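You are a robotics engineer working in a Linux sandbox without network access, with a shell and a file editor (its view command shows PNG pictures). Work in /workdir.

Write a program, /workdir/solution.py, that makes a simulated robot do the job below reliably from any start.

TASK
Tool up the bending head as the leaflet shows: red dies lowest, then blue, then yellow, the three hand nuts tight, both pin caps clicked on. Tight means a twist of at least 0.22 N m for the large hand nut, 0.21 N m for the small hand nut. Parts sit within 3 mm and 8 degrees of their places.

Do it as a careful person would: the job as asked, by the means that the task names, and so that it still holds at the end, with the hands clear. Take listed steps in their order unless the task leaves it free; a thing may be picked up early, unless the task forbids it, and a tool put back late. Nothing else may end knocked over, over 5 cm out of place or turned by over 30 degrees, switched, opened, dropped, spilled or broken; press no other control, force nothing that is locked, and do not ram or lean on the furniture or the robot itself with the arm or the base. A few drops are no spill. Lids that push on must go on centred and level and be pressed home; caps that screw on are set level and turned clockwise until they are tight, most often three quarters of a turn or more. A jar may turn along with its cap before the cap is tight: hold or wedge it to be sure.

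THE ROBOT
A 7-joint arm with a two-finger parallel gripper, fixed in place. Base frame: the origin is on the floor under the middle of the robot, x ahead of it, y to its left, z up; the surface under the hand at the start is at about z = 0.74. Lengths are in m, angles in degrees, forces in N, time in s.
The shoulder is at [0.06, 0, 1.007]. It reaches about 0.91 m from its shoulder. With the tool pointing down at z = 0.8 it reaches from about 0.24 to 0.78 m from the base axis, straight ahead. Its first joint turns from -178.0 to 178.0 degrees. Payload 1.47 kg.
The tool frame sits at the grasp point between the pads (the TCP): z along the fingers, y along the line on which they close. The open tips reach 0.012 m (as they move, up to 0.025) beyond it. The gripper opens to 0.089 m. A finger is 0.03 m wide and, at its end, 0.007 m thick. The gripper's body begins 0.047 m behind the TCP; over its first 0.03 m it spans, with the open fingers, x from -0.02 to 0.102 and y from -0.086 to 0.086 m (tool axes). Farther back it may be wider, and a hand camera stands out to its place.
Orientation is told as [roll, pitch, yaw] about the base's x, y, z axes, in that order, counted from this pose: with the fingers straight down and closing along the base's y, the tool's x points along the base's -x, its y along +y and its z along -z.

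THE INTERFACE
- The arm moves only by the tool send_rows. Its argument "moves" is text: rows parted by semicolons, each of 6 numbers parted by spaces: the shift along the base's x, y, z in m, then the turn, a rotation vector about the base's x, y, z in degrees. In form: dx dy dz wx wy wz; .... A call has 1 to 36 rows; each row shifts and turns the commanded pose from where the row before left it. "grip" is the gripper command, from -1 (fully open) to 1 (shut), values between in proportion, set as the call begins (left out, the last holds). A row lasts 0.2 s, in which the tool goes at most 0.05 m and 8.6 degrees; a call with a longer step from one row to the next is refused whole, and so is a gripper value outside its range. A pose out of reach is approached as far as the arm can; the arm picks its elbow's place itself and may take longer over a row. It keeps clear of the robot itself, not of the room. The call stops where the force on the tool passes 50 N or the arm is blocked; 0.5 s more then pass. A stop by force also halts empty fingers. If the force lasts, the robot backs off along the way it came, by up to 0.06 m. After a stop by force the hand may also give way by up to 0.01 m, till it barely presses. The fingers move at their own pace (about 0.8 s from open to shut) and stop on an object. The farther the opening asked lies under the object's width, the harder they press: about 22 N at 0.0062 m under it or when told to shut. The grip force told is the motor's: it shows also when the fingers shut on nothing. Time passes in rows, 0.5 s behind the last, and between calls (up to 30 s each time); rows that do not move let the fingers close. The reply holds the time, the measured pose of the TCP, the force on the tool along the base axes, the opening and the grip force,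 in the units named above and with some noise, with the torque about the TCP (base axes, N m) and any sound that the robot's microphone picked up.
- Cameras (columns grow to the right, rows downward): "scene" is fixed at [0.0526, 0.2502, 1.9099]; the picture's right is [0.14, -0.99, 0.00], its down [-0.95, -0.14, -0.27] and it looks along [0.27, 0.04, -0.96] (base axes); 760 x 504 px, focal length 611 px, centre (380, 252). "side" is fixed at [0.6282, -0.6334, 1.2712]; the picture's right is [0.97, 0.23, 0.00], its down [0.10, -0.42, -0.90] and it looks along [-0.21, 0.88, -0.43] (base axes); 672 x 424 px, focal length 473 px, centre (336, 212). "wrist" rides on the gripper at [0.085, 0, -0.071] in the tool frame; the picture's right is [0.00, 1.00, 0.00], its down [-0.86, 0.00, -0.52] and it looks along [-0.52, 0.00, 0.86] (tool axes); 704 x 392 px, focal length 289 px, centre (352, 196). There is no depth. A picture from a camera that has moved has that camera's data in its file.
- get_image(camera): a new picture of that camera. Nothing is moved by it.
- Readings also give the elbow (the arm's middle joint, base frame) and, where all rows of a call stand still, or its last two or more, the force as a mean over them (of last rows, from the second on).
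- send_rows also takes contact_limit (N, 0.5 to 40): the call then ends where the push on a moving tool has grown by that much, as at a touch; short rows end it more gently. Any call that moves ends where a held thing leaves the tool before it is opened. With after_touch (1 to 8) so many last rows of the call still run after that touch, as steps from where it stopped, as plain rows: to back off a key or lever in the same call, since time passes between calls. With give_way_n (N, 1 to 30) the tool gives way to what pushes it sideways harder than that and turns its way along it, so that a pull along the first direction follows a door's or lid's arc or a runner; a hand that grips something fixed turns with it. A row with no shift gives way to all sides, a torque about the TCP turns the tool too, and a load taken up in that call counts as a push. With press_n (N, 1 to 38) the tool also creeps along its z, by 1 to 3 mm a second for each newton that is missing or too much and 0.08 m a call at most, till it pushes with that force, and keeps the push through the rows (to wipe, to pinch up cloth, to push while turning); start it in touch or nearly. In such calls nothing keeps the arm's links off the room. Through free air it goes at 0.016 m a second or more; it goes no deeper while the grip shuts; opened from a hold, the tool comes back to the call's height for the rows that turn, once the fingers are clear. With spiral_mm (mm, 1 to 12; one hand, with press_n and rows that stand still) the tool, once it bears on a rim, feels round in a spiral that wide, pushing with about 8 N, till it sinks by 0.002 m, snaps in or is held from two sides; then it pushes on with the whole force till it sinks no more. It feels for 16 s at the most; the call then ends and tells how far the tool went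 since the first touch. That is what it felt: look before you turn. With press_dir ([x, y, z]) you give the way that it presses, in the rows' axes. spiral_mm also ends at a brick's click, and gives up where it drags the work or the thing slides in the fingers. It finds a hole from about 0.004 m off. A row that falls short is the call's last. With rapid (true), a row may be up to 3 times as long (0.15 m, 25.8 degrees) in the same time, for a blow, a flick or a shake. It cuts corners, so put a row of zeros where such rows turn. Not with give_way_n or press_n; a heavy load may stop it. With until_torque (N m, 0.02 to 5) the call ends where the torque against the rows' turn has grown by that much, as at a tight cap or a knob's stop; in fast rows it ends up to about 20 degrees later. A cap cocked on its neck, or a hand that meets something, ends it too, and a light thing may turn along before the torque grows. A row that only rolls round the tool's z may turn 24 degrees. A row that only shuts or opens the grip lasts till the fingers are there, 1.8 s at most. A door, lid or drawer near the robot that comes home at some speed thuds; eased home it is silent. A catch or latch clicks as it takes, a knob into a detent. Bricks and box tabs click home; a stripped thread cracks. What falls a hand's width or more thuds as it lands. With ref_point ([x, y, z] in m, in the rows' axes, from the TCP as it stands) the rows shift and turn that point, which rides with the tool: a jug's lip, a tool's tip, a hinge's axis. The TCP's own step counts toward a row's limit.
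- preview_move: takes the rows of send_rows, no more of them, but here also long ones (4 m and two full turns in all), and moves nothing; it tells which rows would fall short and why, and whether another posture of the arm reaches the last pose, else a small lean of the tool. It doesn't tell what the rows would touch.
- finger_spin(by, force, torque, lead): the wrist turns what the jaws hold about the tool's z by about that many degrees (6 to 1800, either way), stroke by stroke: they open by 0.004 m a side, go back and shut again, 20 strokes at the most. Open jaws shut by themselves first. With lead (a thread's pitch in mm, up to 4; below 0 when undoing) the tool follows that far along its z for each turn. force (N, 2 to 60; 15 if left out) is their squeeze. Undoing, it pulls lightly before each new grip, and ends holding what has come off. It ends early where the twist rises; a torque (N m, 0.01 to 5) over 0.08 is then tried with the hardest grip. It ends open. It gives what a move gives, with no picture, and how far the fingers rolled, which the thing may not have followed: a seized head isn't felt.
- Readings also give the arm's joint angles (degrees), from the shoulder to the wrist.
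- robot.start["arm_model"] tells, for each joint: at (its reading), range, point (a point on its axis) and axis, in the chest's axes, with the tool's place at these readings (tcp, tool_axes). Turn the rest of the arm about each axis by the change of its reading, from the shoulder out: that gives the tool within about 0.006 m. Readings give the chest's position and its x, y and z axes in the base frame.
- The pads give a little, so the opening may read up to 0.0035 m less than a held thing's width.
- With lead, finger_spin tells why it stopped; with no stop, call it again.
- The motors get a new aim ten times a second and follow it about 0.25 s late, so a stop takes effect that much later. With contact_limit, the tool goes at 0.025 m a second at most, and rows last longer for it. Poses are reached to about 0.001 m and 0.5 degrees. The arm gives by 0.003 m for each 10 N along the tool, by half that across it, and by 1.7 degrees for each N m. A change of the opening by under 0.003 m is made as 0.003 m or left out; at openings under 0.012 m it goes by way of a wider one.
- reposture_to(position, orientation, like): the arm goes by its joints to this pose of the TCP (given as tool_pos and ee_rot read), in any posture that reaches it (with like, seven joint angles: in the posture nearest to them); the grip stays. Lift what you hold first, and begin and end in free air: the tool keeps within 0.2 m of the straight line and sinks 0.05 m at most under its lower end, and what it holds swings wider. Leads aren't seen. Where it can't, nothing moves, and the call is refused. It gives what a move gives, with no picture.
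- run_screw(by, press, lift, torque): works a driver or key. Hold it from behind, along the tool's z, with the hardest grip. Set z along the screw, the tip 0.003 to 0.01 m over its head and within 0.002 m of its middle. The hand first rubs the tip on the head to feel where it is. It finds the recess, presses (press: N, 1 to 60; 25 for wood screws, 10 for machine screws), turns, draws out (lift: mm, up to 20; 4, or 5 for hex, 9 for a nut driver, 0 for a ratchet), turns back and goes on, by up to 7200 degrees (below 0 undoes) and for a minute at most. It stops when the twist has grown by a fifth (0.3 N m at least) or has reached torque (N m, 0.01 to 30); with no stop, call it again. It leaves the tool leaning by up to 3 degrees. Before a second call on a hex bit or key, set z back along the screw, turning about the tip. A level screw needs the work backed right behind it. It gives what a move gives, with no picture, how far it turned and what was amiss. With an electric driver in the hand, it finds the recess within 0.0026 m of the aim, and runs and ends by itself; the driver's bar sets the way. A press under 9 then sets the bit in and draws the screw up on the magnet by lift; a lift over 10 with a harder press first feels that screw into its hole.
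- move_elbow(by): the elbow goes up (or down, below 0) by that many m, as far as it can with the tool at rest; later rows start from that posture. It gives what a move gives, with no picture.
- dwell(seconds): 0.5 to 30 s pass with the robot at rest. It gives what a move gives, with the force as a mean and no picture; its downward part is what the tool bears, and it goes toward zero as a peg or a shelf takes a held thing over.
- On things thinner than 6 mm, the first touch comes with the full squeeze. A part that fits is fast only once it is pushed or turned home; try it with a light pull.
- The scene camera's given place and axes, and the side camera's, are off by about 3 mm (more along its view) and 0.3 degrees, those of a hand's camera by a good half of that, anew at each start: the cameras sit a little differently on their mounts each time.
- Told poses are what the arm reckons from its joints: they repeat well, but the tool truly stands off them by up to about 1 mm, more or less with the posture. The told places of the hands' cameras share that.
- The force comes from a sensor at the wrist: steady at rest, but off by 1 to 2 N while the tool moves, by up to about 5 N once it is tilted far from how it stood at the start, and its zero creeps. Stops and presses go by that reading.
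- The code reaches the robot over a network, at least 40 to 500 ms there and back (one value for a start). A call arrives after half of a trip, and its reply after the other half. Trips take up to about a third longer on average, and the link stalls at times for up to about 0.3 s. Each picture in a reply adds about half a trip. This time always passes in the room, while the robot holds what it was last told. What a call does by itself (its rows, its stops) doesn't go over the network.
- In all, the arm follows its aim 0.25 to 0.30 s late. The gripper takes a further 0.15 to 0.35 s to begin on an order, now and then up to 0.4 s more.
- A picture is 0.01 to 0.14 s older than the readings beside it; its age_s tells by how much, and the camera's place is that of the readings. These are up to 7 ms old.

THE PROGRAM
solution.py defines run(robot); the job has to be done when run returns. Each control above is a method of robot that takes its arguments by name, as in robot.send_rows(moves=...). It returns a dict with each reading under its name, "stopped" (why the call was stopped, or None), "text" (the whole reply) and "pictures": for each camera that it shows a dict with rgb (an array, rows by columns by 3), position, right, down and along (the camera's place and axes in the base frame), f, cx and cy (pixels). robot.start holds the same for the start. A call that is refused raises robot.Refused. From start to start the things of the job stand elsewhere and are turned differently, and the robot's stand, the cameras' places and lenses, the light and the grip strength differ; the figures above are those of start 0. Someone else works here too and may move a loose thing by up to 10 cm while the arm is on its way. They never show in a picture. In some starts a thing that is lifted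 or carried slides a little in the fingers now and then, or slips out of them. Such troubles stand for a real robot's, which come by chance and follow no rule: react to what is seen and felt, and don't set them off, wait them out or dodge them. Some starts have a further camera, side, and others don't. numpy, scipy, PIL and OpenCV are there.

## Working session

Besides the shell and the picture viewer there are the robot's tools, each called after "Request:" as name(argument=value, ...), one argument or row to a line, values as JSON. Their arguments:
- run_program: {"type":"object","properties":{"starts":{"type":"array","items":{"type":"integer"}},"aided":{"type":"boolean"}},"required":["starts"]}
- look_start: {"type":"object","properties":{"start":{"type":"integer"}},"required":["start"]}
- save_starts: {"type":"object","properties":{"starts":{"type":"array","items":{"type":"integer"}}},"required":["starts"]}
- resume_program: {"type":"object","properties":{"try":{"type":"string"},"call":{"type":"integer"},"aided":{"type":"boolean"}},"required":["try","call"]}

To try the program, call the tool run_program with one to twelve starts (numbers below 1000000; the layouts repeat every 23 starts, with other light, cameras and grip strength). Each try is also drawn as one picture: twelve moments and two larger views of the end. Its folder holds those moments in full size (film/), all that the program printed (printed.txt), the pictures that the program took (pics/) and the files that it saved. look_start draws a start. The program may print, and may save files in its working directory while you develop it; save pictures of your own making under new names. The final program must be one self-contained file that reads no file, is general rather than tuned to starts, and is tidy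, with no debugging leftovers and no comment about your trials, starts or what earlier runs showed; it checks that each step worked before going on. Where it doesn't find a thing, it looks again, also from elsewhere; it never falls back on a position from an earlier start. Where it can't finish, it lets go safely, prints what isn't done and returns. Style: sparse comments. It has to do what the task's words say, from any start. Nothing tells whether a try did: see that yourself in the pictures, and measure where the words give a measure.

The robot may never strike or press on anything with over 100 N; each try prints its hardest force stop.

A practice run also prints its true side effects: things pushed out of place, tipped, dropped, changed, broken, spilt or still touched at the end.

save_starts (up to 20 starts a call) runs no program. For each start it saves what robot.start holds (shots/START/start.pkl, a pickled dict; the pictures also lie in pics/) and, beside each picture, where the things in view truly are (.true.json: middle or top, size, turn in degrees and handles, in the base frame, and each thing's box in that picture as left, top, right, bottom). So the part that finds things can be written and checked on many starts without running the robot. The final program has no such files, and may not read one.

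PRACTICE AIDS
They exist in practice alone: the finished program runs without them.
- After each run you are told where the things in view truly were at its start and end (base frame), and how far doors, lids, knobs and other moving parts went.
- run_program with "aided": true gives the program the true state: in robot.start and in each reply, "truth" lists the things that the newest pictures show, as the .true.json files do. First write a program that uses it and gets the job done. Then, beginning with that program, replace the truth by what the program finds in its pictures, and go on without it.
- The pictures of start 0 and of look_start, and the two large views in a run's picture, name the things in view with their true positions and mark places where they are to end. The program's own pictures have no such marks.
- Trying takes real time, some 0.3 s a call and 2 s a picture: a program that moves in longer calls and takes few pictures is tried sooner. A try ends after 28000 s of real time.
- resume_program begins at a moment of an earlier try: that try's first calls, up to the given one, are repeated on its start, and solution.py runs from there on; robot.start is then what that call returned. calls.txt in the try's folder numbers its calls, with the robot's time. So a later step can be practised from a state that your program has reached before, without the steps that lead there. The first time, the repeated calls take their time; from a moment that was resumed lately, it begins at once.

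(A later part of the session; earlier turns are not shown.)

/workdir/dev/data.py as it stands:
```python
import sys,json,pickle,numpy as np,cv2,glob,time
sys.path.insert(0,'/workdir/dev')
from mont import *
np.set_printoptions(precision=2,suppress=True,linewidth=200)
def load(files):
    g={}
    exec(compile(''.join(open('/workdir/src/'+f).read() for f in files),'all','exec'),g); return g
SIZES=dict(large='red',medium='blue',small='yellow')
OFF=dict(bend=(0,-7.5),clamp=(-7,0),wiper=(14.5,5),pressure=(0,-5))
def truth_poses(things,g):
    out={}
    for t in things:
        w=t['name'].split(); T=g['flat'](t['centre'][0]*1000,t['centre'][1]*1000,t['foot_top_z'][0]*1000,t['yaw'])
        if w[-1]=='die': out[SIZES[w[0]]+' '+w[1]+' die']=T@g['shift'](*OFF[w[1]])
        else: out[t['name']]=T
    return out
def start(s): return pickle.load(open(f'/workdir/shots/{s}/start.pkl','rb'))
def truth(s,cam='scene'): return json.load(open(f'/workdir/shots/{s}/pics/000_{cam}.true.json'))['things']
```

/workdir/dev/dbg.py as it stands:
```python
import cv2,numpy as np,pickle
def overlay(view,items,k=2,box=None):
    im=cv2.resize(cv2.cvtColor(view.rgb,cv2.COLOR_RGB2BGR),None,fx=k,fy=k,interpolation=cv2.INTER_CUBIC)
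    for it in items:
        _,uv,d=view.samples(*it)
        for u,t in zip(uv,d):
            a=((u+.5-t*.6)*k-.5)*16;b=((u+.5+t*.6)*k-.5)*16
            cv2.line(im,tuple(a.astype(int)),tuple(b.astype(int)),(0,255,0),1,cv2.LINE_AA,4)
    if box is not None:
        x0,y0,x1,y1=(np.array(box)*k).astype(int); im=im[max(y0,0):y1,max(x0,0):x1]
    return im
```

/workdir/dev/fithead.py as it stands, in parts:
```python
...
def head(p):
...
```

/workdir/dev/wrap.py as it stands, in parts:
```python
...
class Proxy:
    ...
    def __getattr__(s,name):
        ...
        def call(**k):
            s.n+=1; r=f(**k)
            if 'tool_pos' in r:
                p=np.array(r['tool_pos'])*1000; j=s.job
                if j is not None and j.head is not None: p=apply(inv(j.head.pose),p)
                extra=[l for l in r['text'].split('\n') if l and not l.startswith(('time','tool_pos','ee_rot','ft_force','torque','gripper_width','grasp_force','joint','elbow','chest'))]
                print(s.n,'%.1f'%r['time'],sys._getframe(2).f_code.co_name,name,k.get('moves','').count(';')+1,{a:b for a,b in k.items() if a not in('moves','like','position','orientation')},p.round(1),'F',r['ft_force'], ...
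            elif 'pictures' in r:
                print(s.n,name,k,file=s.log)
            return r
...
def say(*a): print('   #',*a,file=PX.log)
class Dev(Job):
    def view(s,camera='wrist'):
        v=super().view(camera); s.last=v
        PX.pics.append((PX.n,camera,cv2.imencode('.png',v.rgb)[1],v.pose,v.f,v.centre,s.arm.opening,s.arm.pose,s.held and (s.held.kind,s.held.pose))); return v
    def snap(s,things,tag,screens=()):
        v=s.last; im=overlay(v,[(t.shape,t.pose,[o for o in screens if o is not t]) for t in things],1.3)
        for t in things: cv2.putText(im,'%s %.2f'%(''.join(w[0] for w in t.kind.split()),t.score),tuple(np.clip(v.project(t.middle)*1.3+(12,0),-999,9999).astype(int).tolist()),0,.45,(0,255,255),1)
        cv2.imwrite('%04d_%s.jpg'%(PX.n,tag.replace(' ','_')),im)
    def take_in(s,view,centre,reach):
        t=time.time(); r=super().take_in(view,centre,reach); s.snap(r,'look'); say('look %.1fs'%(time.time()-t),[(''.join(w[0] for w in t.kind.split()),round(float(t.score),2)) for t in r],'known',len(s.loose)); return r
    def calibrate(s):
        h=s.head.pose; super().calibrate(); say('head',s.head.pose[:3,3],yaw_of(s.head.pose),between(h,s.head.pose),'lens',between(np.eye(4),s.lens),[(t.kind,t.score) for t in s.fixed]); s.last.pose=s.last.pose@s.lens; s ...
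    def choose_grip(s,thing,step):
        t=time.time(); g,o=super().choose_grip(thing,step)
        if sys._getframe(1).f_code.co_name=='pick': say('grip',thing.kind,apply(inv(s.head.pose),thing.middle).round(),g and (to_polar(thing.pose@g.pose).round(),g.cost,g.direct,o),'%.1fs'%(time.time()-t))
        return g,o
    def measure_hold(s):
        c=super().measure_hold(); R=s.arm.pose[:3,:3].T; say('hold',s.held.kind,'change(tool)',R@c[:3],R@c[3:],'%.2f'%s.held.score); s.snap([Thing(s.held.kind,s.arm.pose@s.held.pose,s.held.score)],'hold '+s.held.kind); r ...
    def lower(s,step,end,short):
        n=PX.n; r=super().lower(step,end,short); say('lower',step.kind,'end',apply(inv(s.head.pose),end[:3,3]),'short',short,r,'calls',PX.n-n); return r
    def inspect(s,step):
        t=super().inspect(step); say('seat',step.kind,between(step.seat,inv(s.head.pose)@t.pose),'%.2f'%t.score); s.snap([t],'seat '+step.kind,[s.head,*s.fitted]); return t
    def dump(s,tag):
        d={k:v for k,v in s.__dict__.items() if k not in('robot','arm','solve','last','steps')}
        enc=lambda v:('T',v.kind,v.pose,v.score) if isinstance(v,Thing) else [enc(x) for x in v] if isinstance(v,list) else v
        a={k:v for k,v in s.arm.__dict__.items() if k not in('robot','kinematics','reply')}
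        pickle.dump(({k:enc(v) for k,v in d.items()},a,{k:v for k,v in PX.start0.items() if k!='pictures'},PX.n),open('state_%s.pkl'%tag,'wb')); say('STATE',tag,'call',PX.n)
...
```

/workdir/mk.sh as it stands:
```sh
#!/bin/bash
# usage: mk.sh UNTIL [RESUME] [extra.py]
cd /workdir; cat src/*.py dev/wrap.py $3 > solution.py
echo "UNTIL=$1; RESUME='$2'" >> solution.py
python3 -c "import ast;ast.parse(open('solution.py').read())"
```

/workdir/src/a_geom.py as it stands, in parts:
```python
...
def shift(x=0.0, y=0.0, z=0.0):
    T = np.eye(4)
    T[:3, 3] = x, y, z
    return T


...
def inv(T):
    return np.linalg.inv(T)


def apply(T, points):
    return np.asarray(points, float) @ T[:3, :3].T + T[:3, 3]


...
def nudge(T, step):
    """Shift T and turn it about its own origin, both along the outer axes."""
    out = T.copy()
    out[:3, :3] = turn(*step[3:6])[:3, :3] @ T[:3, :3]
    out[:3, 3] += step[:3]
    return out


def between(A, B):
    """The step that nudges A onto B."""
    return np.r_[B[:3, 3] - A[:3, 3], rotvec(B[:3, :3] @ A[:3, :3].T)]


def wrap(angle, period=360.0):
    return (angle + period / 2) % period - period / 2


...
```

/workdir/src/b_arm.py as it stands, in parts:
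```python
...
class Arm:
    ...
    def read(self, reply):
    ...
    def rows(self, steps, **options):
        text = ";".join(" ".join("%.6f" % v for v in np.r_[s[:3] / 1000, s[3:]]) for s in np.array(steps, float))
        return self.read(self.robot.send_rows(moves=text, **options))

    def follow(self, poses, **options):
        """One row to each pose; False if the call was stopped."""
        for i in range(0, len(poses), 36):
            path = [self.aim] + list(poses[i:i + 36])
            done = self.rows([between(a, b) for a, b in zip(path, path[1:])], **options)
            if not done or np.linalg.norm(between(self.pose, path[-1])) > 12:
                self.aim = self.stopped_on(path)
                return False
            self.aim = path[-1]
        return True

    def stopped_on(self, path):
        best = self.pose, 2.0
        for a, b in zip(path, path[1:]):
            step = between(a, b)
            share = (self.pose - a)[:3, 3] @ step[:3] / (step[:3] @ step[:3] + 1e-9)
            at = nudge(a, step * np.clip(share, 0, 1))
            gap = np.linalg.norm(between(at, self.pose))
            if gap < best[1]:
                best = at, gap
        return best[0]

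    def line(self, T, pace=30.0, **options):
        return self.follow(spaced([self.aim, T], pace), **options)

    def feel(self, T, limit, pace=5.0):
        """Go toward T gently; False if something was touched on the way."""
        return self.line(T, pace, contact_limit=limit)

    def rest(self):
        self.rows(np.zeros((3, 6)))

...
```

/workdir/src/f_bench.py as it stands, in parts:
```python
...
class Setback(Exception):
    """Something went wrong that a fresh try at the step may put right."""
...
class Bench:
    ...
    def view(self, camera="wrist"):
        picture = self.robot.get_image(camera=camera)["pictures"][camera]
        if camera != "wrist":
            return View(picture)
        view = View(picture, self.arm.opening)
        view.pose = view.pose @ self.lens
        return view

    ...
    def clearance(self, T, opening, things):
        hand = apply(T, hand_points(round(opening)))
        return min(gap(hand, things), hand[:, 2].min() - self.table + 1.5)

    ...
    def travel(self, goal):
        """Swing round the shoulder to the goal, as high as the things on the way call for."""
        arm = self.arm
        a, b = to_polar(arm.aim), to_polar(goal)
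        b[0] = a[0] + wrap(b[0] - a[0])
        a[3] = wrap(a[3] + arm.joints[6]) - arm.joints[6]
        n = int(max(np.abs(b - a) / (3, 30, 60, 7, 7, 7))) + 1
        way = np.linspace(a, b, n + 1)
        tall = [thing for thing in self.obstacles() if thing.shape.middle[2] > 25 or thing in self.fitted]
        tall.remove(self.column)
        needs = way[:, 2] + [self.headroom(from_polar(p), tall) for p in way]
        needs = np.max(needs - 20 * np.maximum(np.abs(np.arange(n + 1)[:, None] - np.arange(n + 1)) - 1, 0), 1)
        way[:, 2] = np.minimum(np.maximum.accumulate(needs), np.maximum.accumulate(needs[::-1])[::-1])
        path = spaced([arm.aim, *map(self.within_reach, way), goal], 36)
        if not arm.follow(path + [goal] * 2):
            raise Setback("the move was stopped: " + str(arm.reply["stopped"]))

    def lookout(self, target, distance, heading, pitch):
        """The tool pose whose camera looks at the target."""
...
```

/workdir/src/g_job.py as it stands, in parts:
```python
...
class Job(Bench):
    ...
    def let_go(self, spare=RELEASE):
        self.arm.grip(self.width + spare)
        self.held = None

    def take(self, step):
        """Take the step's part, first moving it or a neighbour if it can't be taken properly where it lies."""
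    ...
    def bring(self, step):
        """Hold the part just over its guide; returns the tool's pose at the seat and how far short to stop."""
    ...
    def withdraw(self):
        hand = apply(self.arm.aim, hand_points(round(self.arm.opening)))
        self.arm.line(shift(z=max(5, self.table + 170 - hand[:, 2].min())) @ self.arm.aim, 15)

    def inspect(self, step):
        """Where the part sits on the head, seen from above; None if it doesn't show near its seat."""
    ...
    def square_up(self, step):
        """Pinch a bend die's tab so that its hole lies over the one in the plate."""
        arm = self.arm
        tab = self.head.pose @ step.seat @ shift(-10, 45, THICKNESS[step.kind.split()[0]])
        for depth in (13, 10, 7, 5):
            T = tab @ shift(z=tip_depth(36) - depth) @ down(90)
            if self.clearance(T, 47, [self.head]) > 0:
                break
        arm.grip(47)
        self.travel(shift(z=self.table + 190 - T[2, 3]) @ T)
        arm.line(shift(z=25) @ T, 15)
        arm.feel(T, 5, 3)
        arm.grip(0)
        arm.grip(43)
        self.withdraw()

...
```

View /workdir/runs/009_start0/film.png

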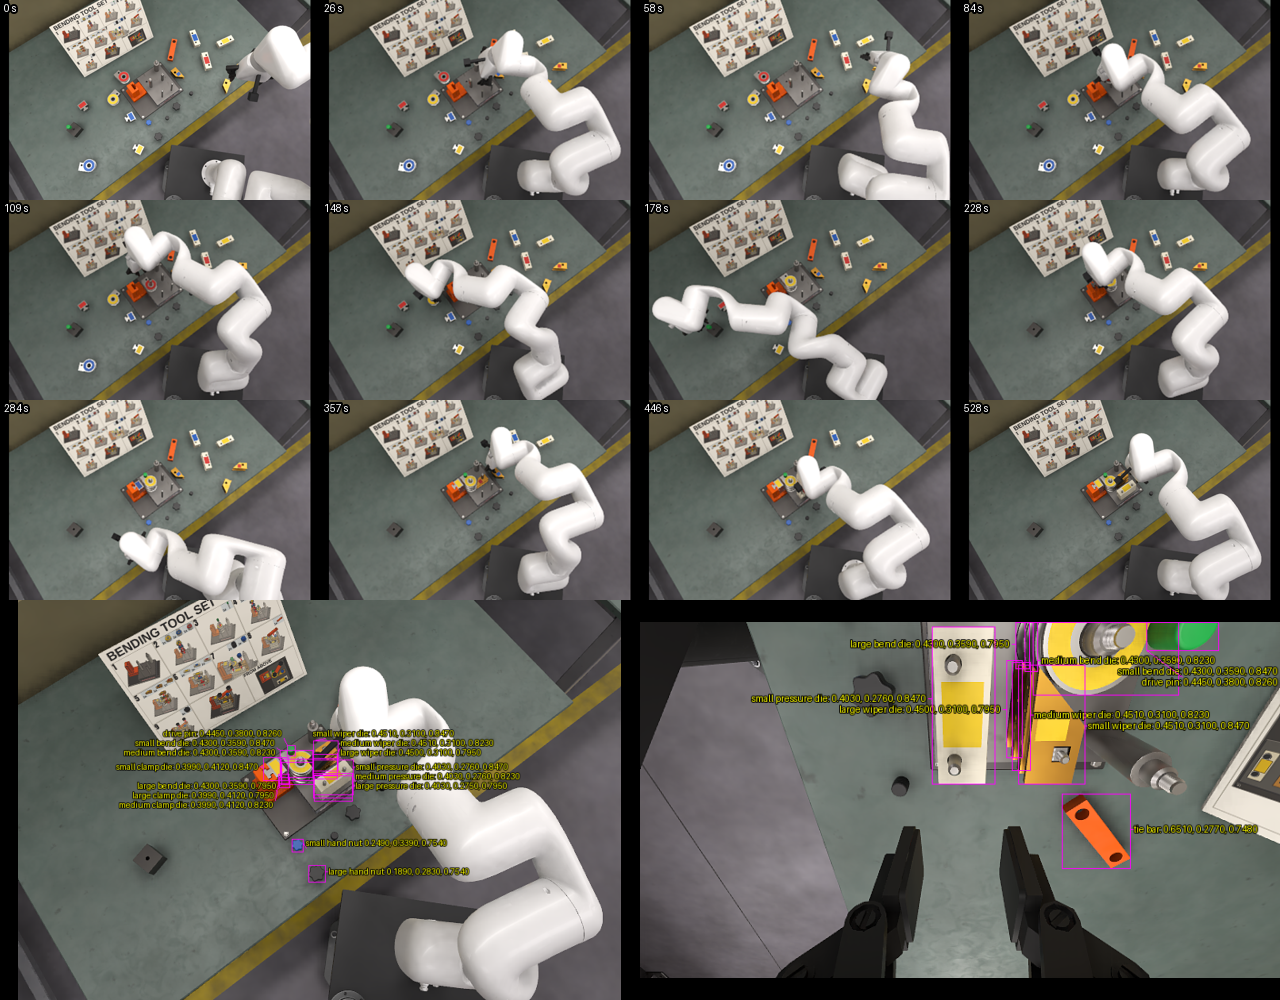

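```bash
cd /workdir/runs/009_start0; awk '/STATE 10/,/STATE 12/' log.txt | grep -v "look " | cut -c1-260 | sed 's/np.float64//g; s/send_rows//; s/q \[.*\] \[/[/' ; awk '/STATE 5/,/STATE 6/' log.txt | grep -v "look " | cut -c1-260 | sed 's/np.float64//g; s/send_rows//; s/q \[.*\] \[/[/'; ls ../../tmp | head -50
```

```text
   # STATE 10 call 207
   # grip red pressure die [313. -52.  15.] (array([ 10., 556., 780.,  10.,  -0.,  -0.]), 0.0, True, 44) 0.1s
208 408.1 grip  1 {'grip': 0.007891770011273946} [ -1.8 -12.2 204.7] F [0.0, -0.3, 0.0] M [0.04, -0.01, -0.01] w 44.5 0.1 ['mean force: [-0.01, -0.42, 0.0]']
209 412.6 follow  19 {} [311.  -51.6 110.7] F [0.2, -0.4, 0.3] M [0.05, 0.02, -0.02] w 44.5 0.1 ['mean force: [0.2, -0.2, 0.18]']
210 get_image {'camera': 'wrist'}
   # grip red pressure die [313. -52.  15.] (array([ 10., 555., 780.,  10.,  -0.,  -0.]), 0.0, True, 44) 0.0s
211 414.3 follow  2 {} [310.6 -52.2  78.8] F [0.0, -0.3, -0.1] M [0.04, 0.0, -0.01] w 44.5 0.1 q [  6  26   4 107  -3  46  -8] 
212 416.5 follow  8 {'contact_limit': 6} [311.2 -52.4  39.6] F [-0.1, -0.5, 0.1] M [0.06, -0.01, -0.01] w 44.5 0.1 q [  6  31   4 108  -3  41  -8] 
213 417.9 grip  1 {'grip': 1.0} [311.2 -52.3  40.1] F [-0.2, -0.3, 0.7] M [0.03, -0.02, 0.0] w 32.0 21.5 ['mean force: [-0.04, -0.44, 0.48]']
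214 419.0 follow  2 {} [310.9 -52.7  54.7] F [0.1, -0.1, -0.6] M [0.02, 0.02, -0.02] w 32.0 22.1 q [  6  29   4 108  -3  43  -8] 
215 423.5 follow  19 {} [ 37.9 -70.  188.7] F [0.3, -0.2, -0.6] M [0.03, 0.04, -0.01] w 32.0 21.4 ['mean force: [-0.04, -0.27, -0.62]']
216 get_image {'camera': 'wrist'}
   # hold red pressure die change(tool) [-0.29  0.05 -0.17] [-0.    0.    0.02] 0.98
217 424.6 follow  1 {} [ 38.  -69.6 177.7] F [-0.4, -0.2, -0.5] M [0.02, -0.07, -0.02] w 32.0 21.6 q [ 28  -2  11 128   0  54  84] 
218 428.1 follow  21 {'contact_limit': 5} [ 38.7 -69.7 136.2] F [1.4, -0.8, -0.4] M [0.04, 0.0, -0.03] w 32.0 22.2 ["stopped in row 14: the force on the tool changed by as much as was asked; the commanded pose now lies 
219 432.9 follow  21 {} [ 38.9 -69.4 135. ] F [1.2, -2.3, -0.5] M [0.0, -0.03, 0.0] w 32.0 22.3 q [ 28   2  12 131  -1  47  84] 
220 434.2 follow  9 {'contact_limit': 5} [ 38.8 -69.5 127.9] F [0.5, -1.4, -0.6] M [0.06, -0.02, -0.01] w 32.0 21.6 ["stopped in row 4: the force on the tool changed by as much as was asked; the commanded pose now lies 
221 439.1 follow  21 {} [ 38.8 -69.7 127. ] F [1.1, -1.3, -1.0] M [0.03, -0.05, 0.0] w 32.0 21.8 q [ 28   2  12 132  -1  46  85] 
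222 441.0 follow  7 {'contact_limit': 5} [ 38.8 -69.8 108. ] F [0.9, -0.5, -0.9] M [0.0, -0.04, -0.01] w 32.0 21.8 ["stopped in row 6: the force on the tool changed by as much as was asked; the commanded pose now lies o
223 445.8 follow  21 {} [ 38.8 -69.8 106.3] F [1.1, -0.9, -0.9] M [0.03, 0.0, 0.0] w 32.0 22.3 q [ 28   5  12 133  -2  42  85] 
224 446.9 follow  2 {'contact_limit': 5} [ 38.9 -69.7  98.8] F [1.8, -1.3, 0.1] M [-0.02, -0.02, 0.0] w 32.0 21.6 q [ 28   6  12 134  -2  41  85] 
   # lower red pressure die end [ 39.63 -69.95  79.88] short 18 True calls 7
225 448.1 grip  1 {'grip': 0.14317925591882752} [ 37.9 -69.8  97.3] F [-0.1, -0.1, 0.2] M [0.0, -0.02, -0.01] w 38.0 0.2 ['mean force: [0.75, -0.55, 0.14]']
226 450.1 follow  7 {} [ 37.9 -69.4 194.8] F [0.0, 0.1, 0.4] M [-0.03, 0.01, -0.01] w 38.0 0.1 q [ 27  -4  12 127   0  57  83] 
227 452.2 follow  7 {} [-11.1 -70.7 205.2] F [0.0, -0.4, -0.1] M [0.06, 0.0, -0.01] w 38.0 0.1 ['mean force: [-0.04, -0.4, 0.05]']
228 get_image {'camera': 'wrist'}
   # seat red pressure die [ 0.39  0.17 -0.47  0.    0.    0.51] 0.99
   # STATE 11 call 228
   # grip blue pressure die [348.  85.  13.] (array([ 14., 690., 776.,  11.,  -0.,  -0.]), 0.0, True, 44) 0.0s
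229 453.5 grip  1 {'grip': 0.007891770011273946} [-11.1 -70.7 205.2] F [0.2, -0.4, 0.0] M [0.05, 0.03, -0.01] w 44.0 0.1 ['mean force: [0.08, -0.52, -0.08]']
230 458.0 follow  19 {} [346.3  85.2 106.2] F [-0.2, 0.0, 0.0] M [-0.01, -0.03, -0.01] w 44.0 0.0 ['mean force: [0.02, -0.22, 0.01]']
231 get_image {'camera': 'wrist'}
   # grip blue pressure die [347.  86.  13.] (array([ 14., 690., 776.,  11.,  -0.,  -0.]), 0.0, True, 44) 0.0s
232 459.6 follow  2 {} [346.3  85.5  73.5] F [-0.6, -0.6, 0.1] M [0.09, -0.09, -0.02] w 44.0 0.1 q [  8  55  11  60 -10  66  -7] 
233 461.8 follow  8 {'contact_limit': 6} [345.8  86.1  35.7] F [0.0, -0.2, 0.2] M [0.03, -0.01, -0.01] w 44.0 0.1 q [  8  58  10  61 -10  62  -7] 
234 463.3 grip  1 {'grip': 1.0} [345.8  86.1  35.7] F [-0.2, -0.3, 0.4] M [0.08, -0.09, 0.0] w 32.0 22.2 ['mean force: [-0.11, -0.23, 0.4]']
235 464.3 follow  2 {} [345.5  85.3  50.7] F [-0.3, -0.1, -0.3] M [0.0, -0.05, -0.01] w 32.0 21.2 q [  8  57  10  61 -10  63  -7] 
236 471.2 follow  31 {} [ 39.1 -70.2 184.1] F [0.0, -0.5, -0.4] M [0.07, 0.0, -0.01] w 32.0 21.9 ['mean force: [-0.1, -0.38, -0.53]']
237 get_image {'camera': 'wrist'}
   # hold blue pressure die change(tool) [ 1.87 -0.36 -0.43] [-0.   -0.    0.22] 1.00
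238 472.3 follow  1 {} [ 40.6 -70.5 173. ] F [0.1, -0.7, -0.1] M [0.1, 0.01, -0.01] w 32.0 21.5 q [  2  -3  37 129   2  53 -98] 
239 475.7 follow  20 {'contact_limit': 5} [ 42.3 -69.9 132. ] F [1.3, -1.4, -0.4] M [0.05, -0.05, 0.0] w 32.0 21.8 ["stopped in row 14: the force on the tool changed by as much as was asked; the commanded pose now lies 
240 480.5 follow  21 {} [ 42.  -69.7 130.4] F [1.2, -2.6, -0.4] M [-0.01, -0.04, 0.0] w 32.0 22.0 q [  2   3  37 132  -2  46 -95] 
241 482.3 follow  8 {'contact_limit': 5} [ 42.3 -69.9 114.9] F [1.5, -2.2, -0.1] M [-0.03, -0.01, 0.0] w 32.0 22.2 ["stopped in row 6: the force on the tool changed by as much as was asked; the commanded pose now lies o
242 487.1 follow  21 {} [ 42.  -69.5 113.5] F [1.8, -2.3, -1.2] M [0.05, -0.04, 0.0] w 32.0 21.6 q [  2   5  36 133  -4  44 -93] 
243 488.7 follow  5 {'contact_limit': 5} [ 41.9 -69.8 106.4] F [0.7, -1.3, -0.8] M [-0.01, -0.01, 0.0] w 32.0 21.9 ["stopped in row 5: the force on the tool changed by as much as was asked; the commanded pose now lies o
   # lower blue pressure die end [ 42.19 -69.57 105.21] short 0 True calls 5
244 490.0 grip  1 {'grip': 0.14317925591882752} [ 40.8 -69.9 106.4] F [-0.3, -0.1, 0.0] M [0.01, -0.04, 0.0] w 38.0 0.0 ['mean force: [0.28, -0.71, -0.2]']
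245 491.8 follow  6 {} [ 41.  -69.6 194.3] F [0.0, -0.7, 0.2] M [0.09, 0.0, -0.01] w 38.0 0.0 q [  2  -4  36 127   3  57 -99] 
246 493.9 follow  7 {} [ 89.1 -70.3 204.4] F [-0.1, -0.3, 0.1] M [0.04, 0.0, -0.01] w 38.0 0.1 ['mean force: [0.07, -0.35, -0.02]']
247 get_image {'camera': 'wrist'}
   # seat blue pressure die [ 0.11  0.13 -0.4   0.    0.    0.01] 1.00
   # STATE 12 call 247
   # STATE 5 call 122
   # grip blue clamp die [-173.  -61.   13.] (array([  64.,  472.,  775., -116.,    0.,    0.]), 0.0, True, 54) 0.0s
123 239.6 grip  1 {'grip': -0.21758737316798182} [-109.9   22.9  205.9] F [0.1, -0.1, 0.2] M [0.01, 0.01, -0.01] w 53.5 0.0 ['mean force: [0.03, -0.14, 0.32]']
124 242.3 follow  10 {} [-162.4  -62.4  105.4] F [-0.1, -0.2, 0.2] M [0.03, 0.0, 0.0] w 53.5 0.1 ['mean force: [0.0, 0.04, -0.12]']
125 get_image {'camera': 'wrist'}
   # grip blue clamp die [-172.  -61.   13.] (array([  64.,  472.,  775., -116.,    0.,    0.]), 0.0, True, 54) 0.0s
126 244.1 follow  2 {} [-161.2  -61.8   73.6] F [0.0, -0.2, 0.4] M [0.02, 0.0, -0.01] w 53.5 0.1 q [ 36  16  28 127 -12  39 124] 
127 246.3 follow  8 {'contact_limit': 6} [-161.7  -62.    35.5] F [-0.4, -0.1, 0.2] M [0.01, -0.05, -0.01] w 53.5 0.1 q [ 38  21  25 128 -16  34 127] 
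128 248.1 grip  1 {'grip': 1.0} [-161.8  -61.8   35.4] F [-0.4, -0.2, 0.2] M [0.02, -0.04, -0.02] w 42.0 22.5 ['mean force: [-0.33, -0.18, 0.16]']
129 249.1 follow  2 {} [-161.2  -62.    50.3] F [-0.2, -0.4, -3.1] M [0.02, -0.03, -0.01] w 42.0 22.4 q [ 38  19  26 128 -14  36 126] 
130 252.3 follow  12 {} [-49.9  22.9 172.1] F [-0.1, 0.0, -2.6] M [-0.02, -0.02, -0.01] w 42.0 22.0 ['mean force: [-0.21, 0.0, -2.67]']
131 get_image {'camera': 'wrist'}
   # hold blue clamp die change(tool) [ 0.42 -0.04 -0.52] [-0.    0.01  0.43] 0.88
132 253.4 follow  1 {} [-50.4  22.6 160.5] F [-0.3, -0.4, -2.4] M [0.06, -0.03, 0.0] w 42.0 21.6 q [ 28  17  23 109  -8  56 100] 
133 255.4 follow  18 {'contact_limit': 5} [-51.1  23.2 156. ] F [0.0, 0.0, -1.8] M [-0.05, 0.01, 0.0] w 42.0 22.3 ["stopped in row 7: the force on the tool changed by as much as was asked; the commanded pose now lies on
134 260.2 follow  21 {} [-49.8  24.1 154.9] F [1.7, -1.3, -2.9] M [-0.02, -0.11, -0.06] w 42.0 22.1 q [ 28  17  23 109  -8  55 100] 
135 263.6 follow  14 {'contact_limit': 5} [-49.7  23.6 110.3] F [1.7, -1.8, -2.2] M [-0.03, -0.07, -0.07] w 42.0 22.1 ["stopped in row 14: the force on the tool changed by as much as was asked; the commanded pose now li
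136 268.5 follow  21 {} [-49.6  23.4 108.8] F [1.5, -1.6, -3.1] M [-0.01, -0.07, -0.05] w 42.0 21.5 q [ 29  21  22 112 -11  48 102] 
137 269.8 follow  2 {'contact_limit': 5} [-49.6  23.5 105.3] F [0.9, -0.4, -2.1] M [-0.08, -0.03, -0.03] w 42.0 22.0 ["stopped in row 2: the force on the tool changed by as much as was asked; the commanded pose now lies
   # lower blue clamp die end [-49.28  22.97 104.83] short 0 True calls 5
138 271.1 grip  1 {'grip': -0.08229988726042836} [-50.4  22.6 105.5] F [0.0, 0.0, 0.1] M [0.0, 0.01, 0.0] w 47.5 0.0 ['mean force: [0.45, -0.17, -0.53]']
139 272.9 follow  6 {} [-50.1  23.2 192.7] F [-0.2, -0.4, -0.3] M [0.05, -0.02, 0.0] w 47.5 0.0 q [ 29  14  23 106  -7  60  99] 
140 275.0 follow  7 {} [-110.5   22.6  204.9] F [0.1, -0.1, 0.1] M [0.01, 0.01, -0.01] w 47.5 0.2 ['mean force: [-0.31, -0.08, 0.22]']
141 get_image {'camera': 'wrist'}
   # seat blue clamp die [-0.95  0.07 -0.89  0.    0.    0.31] 1.00
   # STATE 6 call 141
a.png
b.png
cap.py
col.py
det.pkl
det.txt
h.py
head.pkl
head2.pkl
leaf.py
m0.png
m1.png
m2.png
reach.py
z.png
```

```bash
cd /workdir/runs/009_start0; grep -o "stopped in row.*" log.txt | sed 's/row [0-9]*/row N/' | sort | uniq -c; sed -n '/STATE 0/,/STATE 1/p' log.txt | grep -v "look " | cut -c1-200 | sed 's/np.float64//g; s/send_rows//; s/q \[.*\] \[/[/'; cat ../../tmp/leaf.py | head -30
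```

```text
     19 stopped in row N: the force on the tool changed by as much as was asked; the commanded pose now lies on the row's line, as far along as the tool got"]
   # STATE 0 call 32
   # grip red bend die [-80. 136.  15.] (array([ 51., 643., 777.,   4.,  -0.,  -0.]), 0.0, True, 68) 0.1s
33 69.2 grip  1 {'grip': -0.5332581736189401} [ -0.8  66.9 235.5] F [-0.5, -0.2, -0.5] M [0.07, -0.08, 0.01] w 68.0 0.0 ['mean force: [-0.4, -0.22, -0.35]']
34 71.9 follow  10 {} [-79.7 131.4 107.6] F [-0.1, -0.2, 0.1] M [0.02, -0.01, 0.01] w 68.0 0.0 ['mean force: [0.02, -0.19, -0.26]']
35 get_image {'camera': 'wrist'}
   # grip red bend die [-80. 135.  15.] (array([ 51., 642., 777.,   4.,  -0.,  -0.]), 0.0, True, 68) 0.0s
36 73.7 follow  2 {} [-79.7 130.7  75.2] F [0.3, -0.4, -0.2] M [0.06, 0.03, 0.01] w 68.0 0.1 q [ 29  48  32  80 -27  60  11] 
37 75.9 follow  8 {'contact_limit': 6} [-79.4 130.8  36.8] F [-0.1, -0.2, -0.3] M [0.02, -0.02, 0.0] w 68.0 0.1 q [ 30  51  30  80 -28  56  12] 
38 77.9 grip  1 {'grip': 1.0} [-78.8 130.9  36.9] F [0.8, 0.7, -0.1] M [0.09, 0.02, -0.04] w 55.5 21.7 ['mean force: [0.25, -0.12, 0.12]']
39 79.1 follow  2 {} [-78.8 130.7  51.9] F [0.0, -0.5, -5.3] M [0.03, 0.0, 0.0] w 55.5 21.6 q [ 30  50  31  80 -27  58  11] 
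40 82.4 follow  13 {} [ -0.7   4.2 196.8] F [-0.1, -0.5, -5.0] M [0.03, 0.0, 0.0] w 55.5 21.6 ['mean force: [-0.12, -0.31, -5.04]']
41 get_image {'camera': 'wrist'}
   # hold red bend die change(tool) [-3.87 -0.71 -0.2 ] [-0.13 -9.63  0.74] 0.99
42 84.5 follow  6 {} [ -0.4   2.4 197.4] F [-0.4, -0.1, -5.2] M [-0.02, -0.05, 0.0] w 55.5 21.8 ['mean force: [-0.18, 0.06, -5.23]']
43 get_image {'camera': 'wrist'}
   # hold red bend die change(tool) [-0.87  0.01 -0.18] [-0.03 -1.35  0.01] 1.00
44 85.6 follow  1 {} [  0.1   1.3 186.8] F [-0.9, -0.2, -5.6] M [-0.03, -0.08, -0.02] w 55.5 21.3 q [  6   3  38 124  -3  42   1] 
45 91.1 follow  24 {'contact_limit': 5} [ 0.8  2.  98.8] F [-0.4, 0.0, -5.0] M [-0.03, -0.05, 0.0] w 55.5 22.1 q [ 10  14  34 129 -15  29  10] 
   # lower red bend die end [ 0.55  1.8  77.5 ] short 22 True calls 1
46 92.3 grip  1 {'grip': -0.3866967305524238} [ 0.4  2.1 99.4] F [-0.6, -0.1, -0.1] M [0.02, -0.08, -0.01] w 61.5 0.0 ['mean force: [-0.48, -0.25, -1.72]']
47 94.4 follow  7 {} [  0.4   1.2 193.4] F [-0.3, -0.4, -0.3] M [0.06, -0.04, 0.0] w 61.5 0.0 q [  7   3  38 123  -2  44   0] 
48 96.2 follow  6 {} [ -0.1 -41.5 205.5] F [0.2, 0.0, 0.3] M [-0.01, 0.02, 0.0] w 61.5 0.0 ['mean force: [-0.16, -0.32, 0.25]']
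49 get_image {'camera': 'wrist'}
   # seat red bend die [-0.32 -0.22  0.47  0.    0.    4.36] 0.99
50 97.7 grip  1 {'grip': -0.059751972942502674} [ -0.1 -41.5 205.5] F [0.2, -0.1, 0.2] M [0.03, 0.02, 0.0] w 47.5 0.0 ['mean force: [0.17, -0.08, 0.3]']
51 99.7 follow  7 {} [-10.4  45.3 190.4] F [0.0, -0.2, 0.1] M [0.03, 0.0, 0.0] w 47.5 0.0 ['mean force: [0.12, -0.14, -0.07]']
52 101.6 follow  6 {} [-10.7  45.  109.2] F [-0.1, -0.3, 0.2] M [0.03, -0.02, 0.0] w 47.5 0.1 q [ 14  28  36 106 -20  52  14] 
53 104.0 follow  9 {'contact_limit': 5} [-10.3  45.3  85.4] F [0.1, -1.1, 2.7] M [0.19, 0.08, 0.02] w 47.5 0.5 q [ 15  30  34 107 -21  49  15] 
54 105.4 grip  1 {'grip': 1.0} [-10.1  45.3  83.9] F [-0.3, -2.2, 1.7] M [-0.32, -0.15, 0.0] w 36.0 21.6 ['mean force: [0.14, -0.99, 1.49]']
55 106.7 grip  1 {'grip': 0.030439684329199634} [-10.1  45.   84.6] F [1.8, -1.3, 1.5] M [0.12, 0.09, -0.04] w 42.5 0.0 ['mean force: [1.57, -1.19, 0.62]']
56 108.9 follow  8 {} [-10.3  44.9 193.9] F [-0.2, -0.5, -0.5] M [0.07, -0.04, -0.01] w 42.8 0.0 q [ 13  21  38 100 -14  64  10] 
57 111.0 follow  7 {} [ -0.4 -41.6 204.1] F [0.1, 0.0, 0.3] M [0.01, 0.01, -0.01] w 42.8 0.1 ['mean force: [-0.41, -0.36, 0.09]']
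58 get_image {'camera': 'wrist'}
   # seat red bend die [-0.27 -0.16  0.24  0.    0.    0.26] 0.99
   # STATE 1 call 58
import sys; sys.path.insert(0,'/workdir/dev')
from data import *
g=load(['a_geom.py','b_arm.py','c_vision.py']); globals().update(g)
from scipy.optimize import least_squares
k=760/660
for s,(ox,oy),c in [(3,(0,438),[(330,541),(463,617),(523,526),(367,438)]),(5,(1320,438),[(1560,583),(1713,555),(1711,451),(1534,482)]),(1,(660,0),[(1026,142),(1108,228),(1177,165),(1072,68)]),(21,(0,1314),[(285,1417),(419,1485),(462,1391),(307,1319)])]:
    v=View(start(s)['pictures']['scene']); px=(np.array(c)-(ox,oy)+.5)*k-.5
    a,b=v.on_plane(px[0],740),v.on_plane(px[1],740)
    def f(x):
        T=flat(x[0],x[1],740,x[2])@turn(x=-x[5]); return (v.project(apply(T,[(-x[3]/2,0,0),(x[3]/2,0,0),(x[3]/2,0,x[4]),(-x[3]/2,0,x[4])]))-px).ravel()
    r=least_squares(f,[*(a+b)[:2]/2,bearing(b-a),400,280,30]); print(s,r.x,r.cost)
```

```bash
cd /workdir; python3 - <<'E'
p='src/b_arm.py'; s=open(p).read()
old=s[s.index('    def follow(self, poses'):s.index('    def line(self, T, pace')]
new='''    def follow(self, poses, **options):
        """One row to each pose; False if the call was stopped."""
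        for i in range(0, len(poses), 36):
            path = [self.aim] + list(poses[i:i + 36])
            done = self.rows([between(a, b) for a, b in zip(path, path[1:])], **options)
            if not done or np.linalg.norm(between(self.pose, path[-1])) > 12:
                self.aim = self.stopped_on(path) if "contact_limit" in options else self.pose
                return False
            self.aim = path[-1]
        return True

    def stopped_on(self, path):
        """After a touch the commanded pose lies on the path, as far along as the tool got."""
        nearest = []
        for a, b in zip(path, path[1:]):
            step = between(a, b)
            share = (self.pose - a)[:3, 3] @ step[:3] / (step[:3] @ step[:3] + 1e-9)
            nearest.append(nudge(a, step * np.clip(share, 0, 1)))
        return min(nearest, key=lambda T: np.linalg.norm(between(T, self.pose)))

    def settle(self):
        """At rest in free air the commanded pose can't be far from the measured one."""
        slack = np.array([0.5, 0.5, 0.7, 0.15, 0.15, 0.15])
        self.aim = nudge(self.pose, np.clip(between(self.pose, self.aim), -slack, slack))

'''
s=s.replace(old,new)
open(p,'w').write(s)
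p='src/f_bench.py'; s=open(p).read()
s=s.replace('''            raise Setback("the move was stopped: " + str(arm.reply["stopped"]))
''','''            raise Setback("the move was stopped: " + str(arm.reply["stopped"]))
        arm.settle()
''')
open(p,'w').write(s)
p='src/g_job.py'; s=open(p).read()
s=s.replace("if self.clearance(T, 47, [self.head]) > 0:","if self.clearance(T, 47, [self.head]) > 1.5:")
open(p,'w').write(s)
p='dev/wrap.py'; s=open(p).read()
s=s.replace("'chest'))]","'chest','mean force'))]; extra=[e.replace(': the force on the tool changed by as much as was asked; the commanded pose now lies on the row\\'s line, as far along as the tool got',' touch') for e in extra]")
s=s.replace("print(s.n,'%.1f'%r['time'],sys._getframe(2).f_code.co_name,name,","print(s.n,'%.1f'%r['time'],name if name!='send_rows' else sys._getframe(3).f_code.co_name,")
s=s.replace("{a:b for a,b in k.items() if a not in('moves','like','position','orientation')}","{a:round(float(b),2) for a,b in k.items() if a not in('moves','like','position','orientation')} or ''")
s=s.replace("class Dev(Job):","""def hd(j,T): return apply(inv(j.head.pose),T[:3,3]).round(2)
class Dev(Job):
    def travel(s,goal):
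        st=s.arm.settle; s.arm.settle=lambda:(np.abs(between(s.arm.pose,s.arm.aim)[:3]).max()>.9 and say('off',between(s.arm.pose,s.arm.aim)),st())
        try: super().travel(goal)
        finally: del s.arm.settle""")
s=s.replace("[(t.kind,t.score) for t in s.fixed]","[(t.kind,round(float(t.score),2)) for t in s.fixed]")
open(p,'w').write(s)
E
cat > tmp/x1.py <<'E'
def pic(j,tag):
    v=j.view(); cv2.imwrite('%04d_%s.png'%(PX.n,tag),cv2.resize(v.rgb[:,:,::-1],None,fx=2,fy=2,interpolation=cv2.INTER_CUBIC))
def extra(j):
    a=j.arm
    for step in j.steps[13:15]:
        j.take(step); end,short=j.bring(step); pic(j,'over')
        say('end',hd(j,end))
        a.feel(shift(z=-1)@end,5,1.5); a.rest(); pic(j,'touch'); say(list(a.reply))
        a.feel(shift(z=-9)@end,30,1.5); say(a.reply['text']); a.rest(); pic(j,'pressed')
        j.let_go(); j.withdraw(); j.fitted.append(j.inspect(step))
    j.dump(15)
    step=j.steps[15]
    j.take(step); end,short=j.bring(step); pic(j,'over'); say('end',hd(j,end))
    a.feel(shift(z=-1)@end,4,1.5); a.rest(); pic(j,'touch'); j.dump('nut')
    for _ in range(3):
        a.read(PX.finger_spin(by=360,force=15,torque=.3,lead=1.0)); say(a.reply['text'],list(a.reply)); pic(j,'spun')
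E
./mk.sh 13 /workdir/runs/009_start0/state_13.pkl tmp/x1.py; tail -3 runs/009_start0/calls.txt | cut -c1-200
```

```text
262 526.1 s send_rows
263 528.1 s send_rows
264 528.3 s get_image
```

Request:
resume_program(
  try="009_start0",
  call=264,
)

```text
start 0: the program ran to its end; ended at 693 s after 62 calls; force stops 0; side effects: none; picture: runs/010_start0/film.png
truly, at the start (base frame, m): large bend die middle [0.464, 0.505, 0.755], turned -35.0 degrees; medium bend die middle [0.013, 0.585, 0.753], turned 1.0 degrees; small bend die middle [0.346, 0.527, 0.751], turned -122.0 degrees; large clamp die middle [0.282, 0.664, 0.755], turned 48.0 degrees; medium clamp die middle [0.26, 0.432, 0.753], turned -52.0 degrees; small clamp die middle [0.12, 0.369, 0.751], turned -108.0 degrees; large wiper die middle [0.602, -0.074, 0.755], turned -85.0 degrees; medium wiper die middle [0.514, 0.233, 0.753], turned 47.0 degrees; small wiper die middle [0.487, -0.014, 0.751], turned -15.0 degrees; large pressure die middle [0.608, 0.095, 0.755], turned 20.0 degrees; medium pressure die middle [0.73, 0.168, 0.753], turned -155.0 degrees; small pressure die middle [0.736, 0.007, 0.751], turned -55.0 degrees; drive pin middle [0.165, 0.68, 0.799], turned 61.0 degrees; tie bar middle [0.651, 0.277, 0.748], turned -4.0 degrees; small hand nut middle [0.249, 0.339, 0.754], turned -64.0 degrees; large hand nut middle [0.189, 0.283, 0.754], turned -129.0 degrees
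truly, at the end (base frame, m): large bend die middle [0.43, 0.359, 0.795], turned -45.0 degrees; medium bend die middle [0.43, 0.359, 0.823], turned -45.0 degrees; small bend die middle [0.43, 0.359, 0.847], turned -45.0 degrees; large clamp die middle [0.399, 0.412, 0.795], turned -45.0 degrees; medium clamp die middle [0.399, 0.412, 0.823], turned -45.0 degrees; small clamp die middle [0.399, 0.412, 0.847], turned -45.0 degrees; large wiper die middle [0.45, 0.31, 0.795], turned -46.0 degrees; medium wiper die middle [0.451, 0.31, 0.823], turned -45.0 degrees; small wiper die middle [0.451, 0.31, 0.847], turned -45.0 degrees; large pressure die middle [0.403, 0.275, 0.795], turned -45.0 degrees; medium pressure die middle [0.403, 0.276, 0.823], turned -45.0 degrees; small pressure die middle [0.403, 0.276, 0.847], turned -45.0 degrees; drive pin middle [0.445, 0.38, 0.826], turned 46.0 degrees; tie bar middle [0.651, 0.277, 0.748], turned -4.0 degrees; small hand nut middle [0.465, 0.303, 0.874], turned -105.0 degrees; large hand nut middle [0.189, 0.283, 0.754], turned -129.0 degrees
fitted 15
calls 326 real 97 s
```

```bash
cd /workdir/runs/010_start0; grep -v "look " log.txt | cut -c1-330 | sed 's/q \[[^]]*\]//' | grep -v "get_image\|^time\|^tool_pos\|^ee_rot\|^ft_f\|^torque\|^grip\|^grasp\|^joint\|^elbow\|^chest"; ls *.png
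```

```text
   # STATE 13 call 264
   # grip pin cap [ 145. -139.    8.] (array([ 23., 397., 771.,   7.,  -0.,  -0.]), 0.0, True, 30.5) 0.1s
265 529.6 pick 1 {'grip': 0.31} [ 88.9 -70.6 205.1] F [-0.2, -0.5, 0.2] M [0.07, -0.03, 0.0] w 30.7 0.0  
266 534.0 travel 18  [ 143.6 -140.1  101.5] F [-0.2, -0.2, 0.1] M [0.03, -0.02, -0.01] w 30.7 0.0  
   # off [ 1.18 -0.29 -0.7  -0.11  0.4   0.1 ]
   # grip pin cap [ 144. -140.    8.] (array([ 23., 396., 771.,   7.,  -0.,  -0.]), 0.0, True, 30.5) 0.1s
268 535.6 line 2  [ 143.6 -139.5   68.8] F [0.1, -0.2, 0.4] M [0.02, 0.01, 0.0] w 30.7 0.1  
269 537.8 line 8 {'contact_limit': 6.0} [ 143.8 -139.8   30.5] F [-0.3, -0.3, 0.2] M [0.03, -0.05, 0.0] w 30.7 0.1  
270 539.3 pick 1 {'grip': 1.0} [ 143.7 -139.9   30.5] F [-0.2, -0.4, -0.1] M [0.05, -0.02, 0.0] w 18.0 22.1  
271 540.3 line 2  [ 143.1 -139.9   45.6] F [0.2, -0.4, -0.1] M [0.05, 0.03, 0.0] w 18.0 22.1  
272 543.7 travel 13  [ 11.2 -74.4 179.7] F [-0.1, -0.8, -0.4] M [0.12, -0.01, -0.01] w 18.0 21.8  
   # hold pin cap change(tool) [ 0.53 -0.71 -0.37] [-0.  0.  0.] 0.73
274 544.7 line 1  [ 12.3 -74.9 168. ] F [-0.2, -0.5, -0.3] M [0.07, -0.02, 0.0] w 18.0 22.1  
   # end [ 12.76 -75.31 148.08]
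276 548.6 line 14 {'contact_limit': 5.0} [ 13.1 -75.  150.5] F [-0.4, -0.5, 0.7] M [0.04, -0.01, 0.0] w 18.0 21.6  ['stopped in row 14 touch']
277 549.9 extra 3  [ 13.1 -74.9 150.6] F [-0.2, -0.5, 0.5] M [0.03, 0.01, 0.0] w 18.0 21.6  
   # ['stopped', 'text', 'time', 'tool_pos', 'ee_rot', 'ft_force', 'mean force', 'torque', 'gripper_width', 'grasp_force', 'joint angles', 'elbow', "joints allow a turn about the tool's z of", 'chest position', 'chest axes', 'pictures']
279 552.3 line 8 {'contact_limit': 30.0} [ 12.8 -74.1 147.4] F [-4.5, -5.3, 17.0] M [-0.04, 0.1, -0.01] w 18.0 21.9  ['heard: snap']
   # time: 552.3
heard: snap
280 553.6 extra 3  [ 12.8 -74.1 147.2] F [-4.4, -4.7, 16.4] M [-0.07, 0.04, 0.0] w 18.0 21.9  
282 555.9 let_go 1 {'grip': 0.46} [ 12.8 -74.  147.1] F [-0.3, 0.0, 0.5] M [-0.01, -0.03, -0.01] w 24.0 0.0  
283 557.3 line 4  [ 12.3 -75.1 195. ] F [-0.1, -0.5, 0.0] M [0.07, -0.01, -0.01] w 24.0 0.0  
284 559.2 travel 6  [  11.8 -124.6  204.8] F [0.0, -0.6, 0.0] M [0.08, 0.0, -0.01] w 24.0 0.0  
   # seat pin cap [0.25 0.01 0.84 0.   0.   0.  ] 0.88
   # grip pin cap [ -27. -168.    8.] (array([ 48., 340., 771.,  12.,  -0.,  -0.]), 0.0, True, 30.5) 0.1s
286 561.3 pick 1 {'grip': 0.31} [  11.8 -124.5  204.8] F [-0.1, -0.4, 0.1] M [0.06, -0.01, 0.0] w 30.0 0.1  
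287 563.5 travel 8  [ -27.5 -167.9  101.3] F [-0.2, -0.6, 0.2] M [0.08, -0.02, -0.01] w 30.0 0.1  
   # grip pin cap [ -27. -169.    8.] (array([ 48., 339., 771.,  12.,  -0.,  -0.]), 0.0, True, 30.5) 0.1s
289 565.2 line 2  [ -27.8 -168.3   68.7] F [-0.1, -0.3, 0.1] M [0.05, -0.01, 0.0] w 30.0 0.0  
290 567.4 line 8 {'contact_limit': 6.0} [ -27.3 -167.9   30.2] F [-0.2, -0.4, 0.0] M [0.06, -0.02, -0.01] w 30.0 0.1  
291 568.8 pick 1 {'grip': 1.0} [ -27.1 -168.3   30.5] F [-0.3, -0.6, 0.4] M [0.07, -0.04, -0.01] w 18.0 22.0  
292 569.9 line 2  [ -27.6 -168.5   45.6] F [0.3, -0.4, 0.1] M [0.05, 0.05, -0.01] w 18.0 21.5  
293 572.8 travel 11  [ 67.9 -74.2 178.9] F [0.0, -0.5, 0.0] M [0.07, -0.01, -0.01] w 18.0 22.0  
   # hold pin cap change(tool) [-0.23 -0.95 -0.16] [0. 0. 0.] 0.73
295 573.8 line 1  [ 68.2 -74.2 167.6] F [-0.1, -0.3, -0.1] M [0.05, 0.0, -0.01] w 18.0 21.8  
   # end [ 68.95 -74.38 148.29]
297 577.6 line 14 {'contact_limit': 5.0} [ 68.9 -74.3 150.9] F [-0.5, -0.6, 0.7] M [0.08, -0.03, -0.01] w 18.0 22.2  ['stopped in row 14 touch']
298 578.9 extra 3  [ 69.  -74.2 150.9] F [-0.5, -0.8, 1.0] M [0.1, -0.04, -0.01] w 18.0 22.0  
   # ['stopped', 'text', 'time', 'tool_pos', 'ee_rot', 'ft_force', 'mean force', 'torque', 'gripper_width', 'grasp_force', 'joint angles', 'elbow', "joints allow a turn about the tool's z of", 'chest position', 'chest axes', 'pictures']
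300 581.3 line 8 {'contact_limit': 30.0} [ 68.8 -73.1 147.6] F [-6.3, -4.1, 16.7] M [-0.03, 0.13, 0.01] w 18.0 21.2  ['heard: snap']
   # time: 581.3
heard: snap
301 582.5 extra 3  [ 68.8 -73.1 147.6] F [-6.0, -3.9, 16.2] M [-0.03, 0.15, 0.01] w 18.0 21.8  
303 584.4 let_go 1 {'grip': 0.46} [ 68.9 -73.  147.5] F [-0.1, -0.1, -0.3] M [0.02, -0.01, -0.01] w 24.0 0.1  
304 585.9 line 4  [ 68.1 -74.  195.7] F [0.4, -0.1, -0.4] M [0.02, 0.04, -0.02] w 24.0 0.1  
305 587.7 travel 6  [  67.6 -124.8  205. ] F [0.2, -0.5, 0.1] M [0.08, 0.04, -0.01] w 24.0 0.0  
   # seat pin cap [0.21 0.01 0.74 0.   0.   0.  ] 0.87
   # STATE 15 call 306
   # grip small hand nut [-113. -135.   13.] (array([ 61., 388., 780.,  -5.,  -0.,   0.]), 0.0, True, 37) 0.0s
307 589.2 pick 1 {'grip': 0.17} [  67.5 -124.7  205. ] F [0.1, -0.5, -0.2] M [0.06, 0.03, -0.01] w 37.2 0.0  
308 592.5 travel 13  [-113.7 -134.8  110.8] F [0.0, -0.6, 0.0] M [0.09, 0.0, -0.02] w 37.2 0.1  
   # grip small hand nut [-113. -135.   13.] (array([ 61., 387., 780.,  -4.,  -0.,   0.]), 0.0, True, 37) 0.0s
310 594.1 line 2  [-113.9 -135.3   78.6] F [0.0, -0.5, 0.1] M [0.07, 0.0, -0.01] w 37.2 0.1  
311 596.3 line 8 {'contact_limit': 6.0} [-112.7 -135.3   39.8] F [-0.3, -0.5, 0.5] M [0.08, -0.04, -0.01] w 37.2 0.1  
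312 597.6 pick 1 {'grip': 1.0} [-113.1 -135.3   39.9] F [-0.2, -0.4, 0.1] M [0.05, -0.01, -0.01] w 26.0 21.4  
313 598.7 line 2  [-113.1 -135.5   55.4] F [-0.1, -0.2, -0.5] M [0.03, -0.01, -0.02] w 26.0 21.8  
314 602.3 travel 14  [ 63.9  -6.7 182.4] F [-0.2, -0.2, -0.1] M [0.03, -0.02, -0.01] w 26.0 21.9  
   # hold small hand nut change(tool) [ 1.28 -0.91  0.94] [0.7  1.19 0.25] 0.73
316 603.3 line 1  [ 64.2  -7.1 172.7] F [0.0, -0.4, -0.5] M [0.05, 0.0, -0.02] w 26.0 21.4  
   # end [ 64.23  -7.44 158.82]
318 605.5 line 10 {'contact_limit': 4.0} [ 64.4  -6.3 166.3] F [0.3, -0.4, 0.4] M [0.17, -0.04, -0.02] w 26.0 22.2  ['stopped in row 6 touch']
319 606.7 extra 3  [ 64.4  -6.3 166.3] F [2.4, 0.6, -0.5] M [0.11, -0.04, 0.0] w 26.0 21.9  
   # STATE nut call 320
321 635.2 finger_spin 1 {'by': 360.0, 'force': 15.0, 'torque': 0.3, 'lead': 1.0} [ 64.2  -6.  165. ] F [-0.1, -0.3, 0.0] M [0.04, -0.01, -0.01] w 39.3 0.0  ['fingers rolled: 360.0', 'strokes: 4']
   # time: 635.2
mean force: [-0.27, -0.53, 0.0]
fingers rolled: 360.0
strokes: 4 ['stopped', 'text', 'time', 'tool_pos', 'ee_rot', 'ft_force', 'mean force', 'torque', 'gripper_width', 'grasp_force', 'joint angles', 'elbow', 'chest position', 'chest axes', 'fingers rolled', 'strokes', 'pictures']
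323 664.3 finger_spin 1 {'by': 360.0, 'force': 15.0, 'torque': 0.3, 'lead': 1.0} [ 63.7  -6.  163.9] F [-0.3, 0.0, 0.4] M [0.01, -0.03, -0.01] w 39.3 0.1  ['fingers rolled: 360.0', 'strokes: 4']
   # time: 664.3
mean force: [-0.16, -0.56, -0.52]
fingers rolled: 360.0
strokes: 4 ['stopped', 'text', 'time', 'tool_pos', 'ee_rot', 'ft_force', 'mean force', 'torque', 'gripper_width', 'grasp_force', 'joint angles', 'elbow', 'chest position', 'chest axes', 'fingers rolled', 'strokes', 'pictures']
325 692.8 finger_spin 1 {'by': 360.0, 'force': 15.0, 'torque': 0.3, 'lead': 1.0} [ 63.9  -5.6 163. ] F [0.0, -0.1, 0.0] M [0.02, 0.0, -0.02] w 39.3 0.0  ['fingers rolled: 360.0', 'strokes: 4']
   # time: 692.8
mean force: [-0.07, -0.24, -0.07]
fingers rolled: 360.0
strokes: 4 ['stopped', 'text', 'time', 'tool_pos', 'ee_rot', 'ft_force', 'mean force', 'torque', 'gripper_width', 'grasp_force', 'joint angles', 'elbow', 'chest position', 'chest axes', 'fingers rolled', 'strokes', 'pictures']
0275_over.png
0278_touch.png
0281_pressed.png
0296_over.png
0299_touch.png
0302_pressed.png
0317_over.png
0320_touch.png
0322_spun.png
0324_spun.png
0326_spun.png
film.png
```

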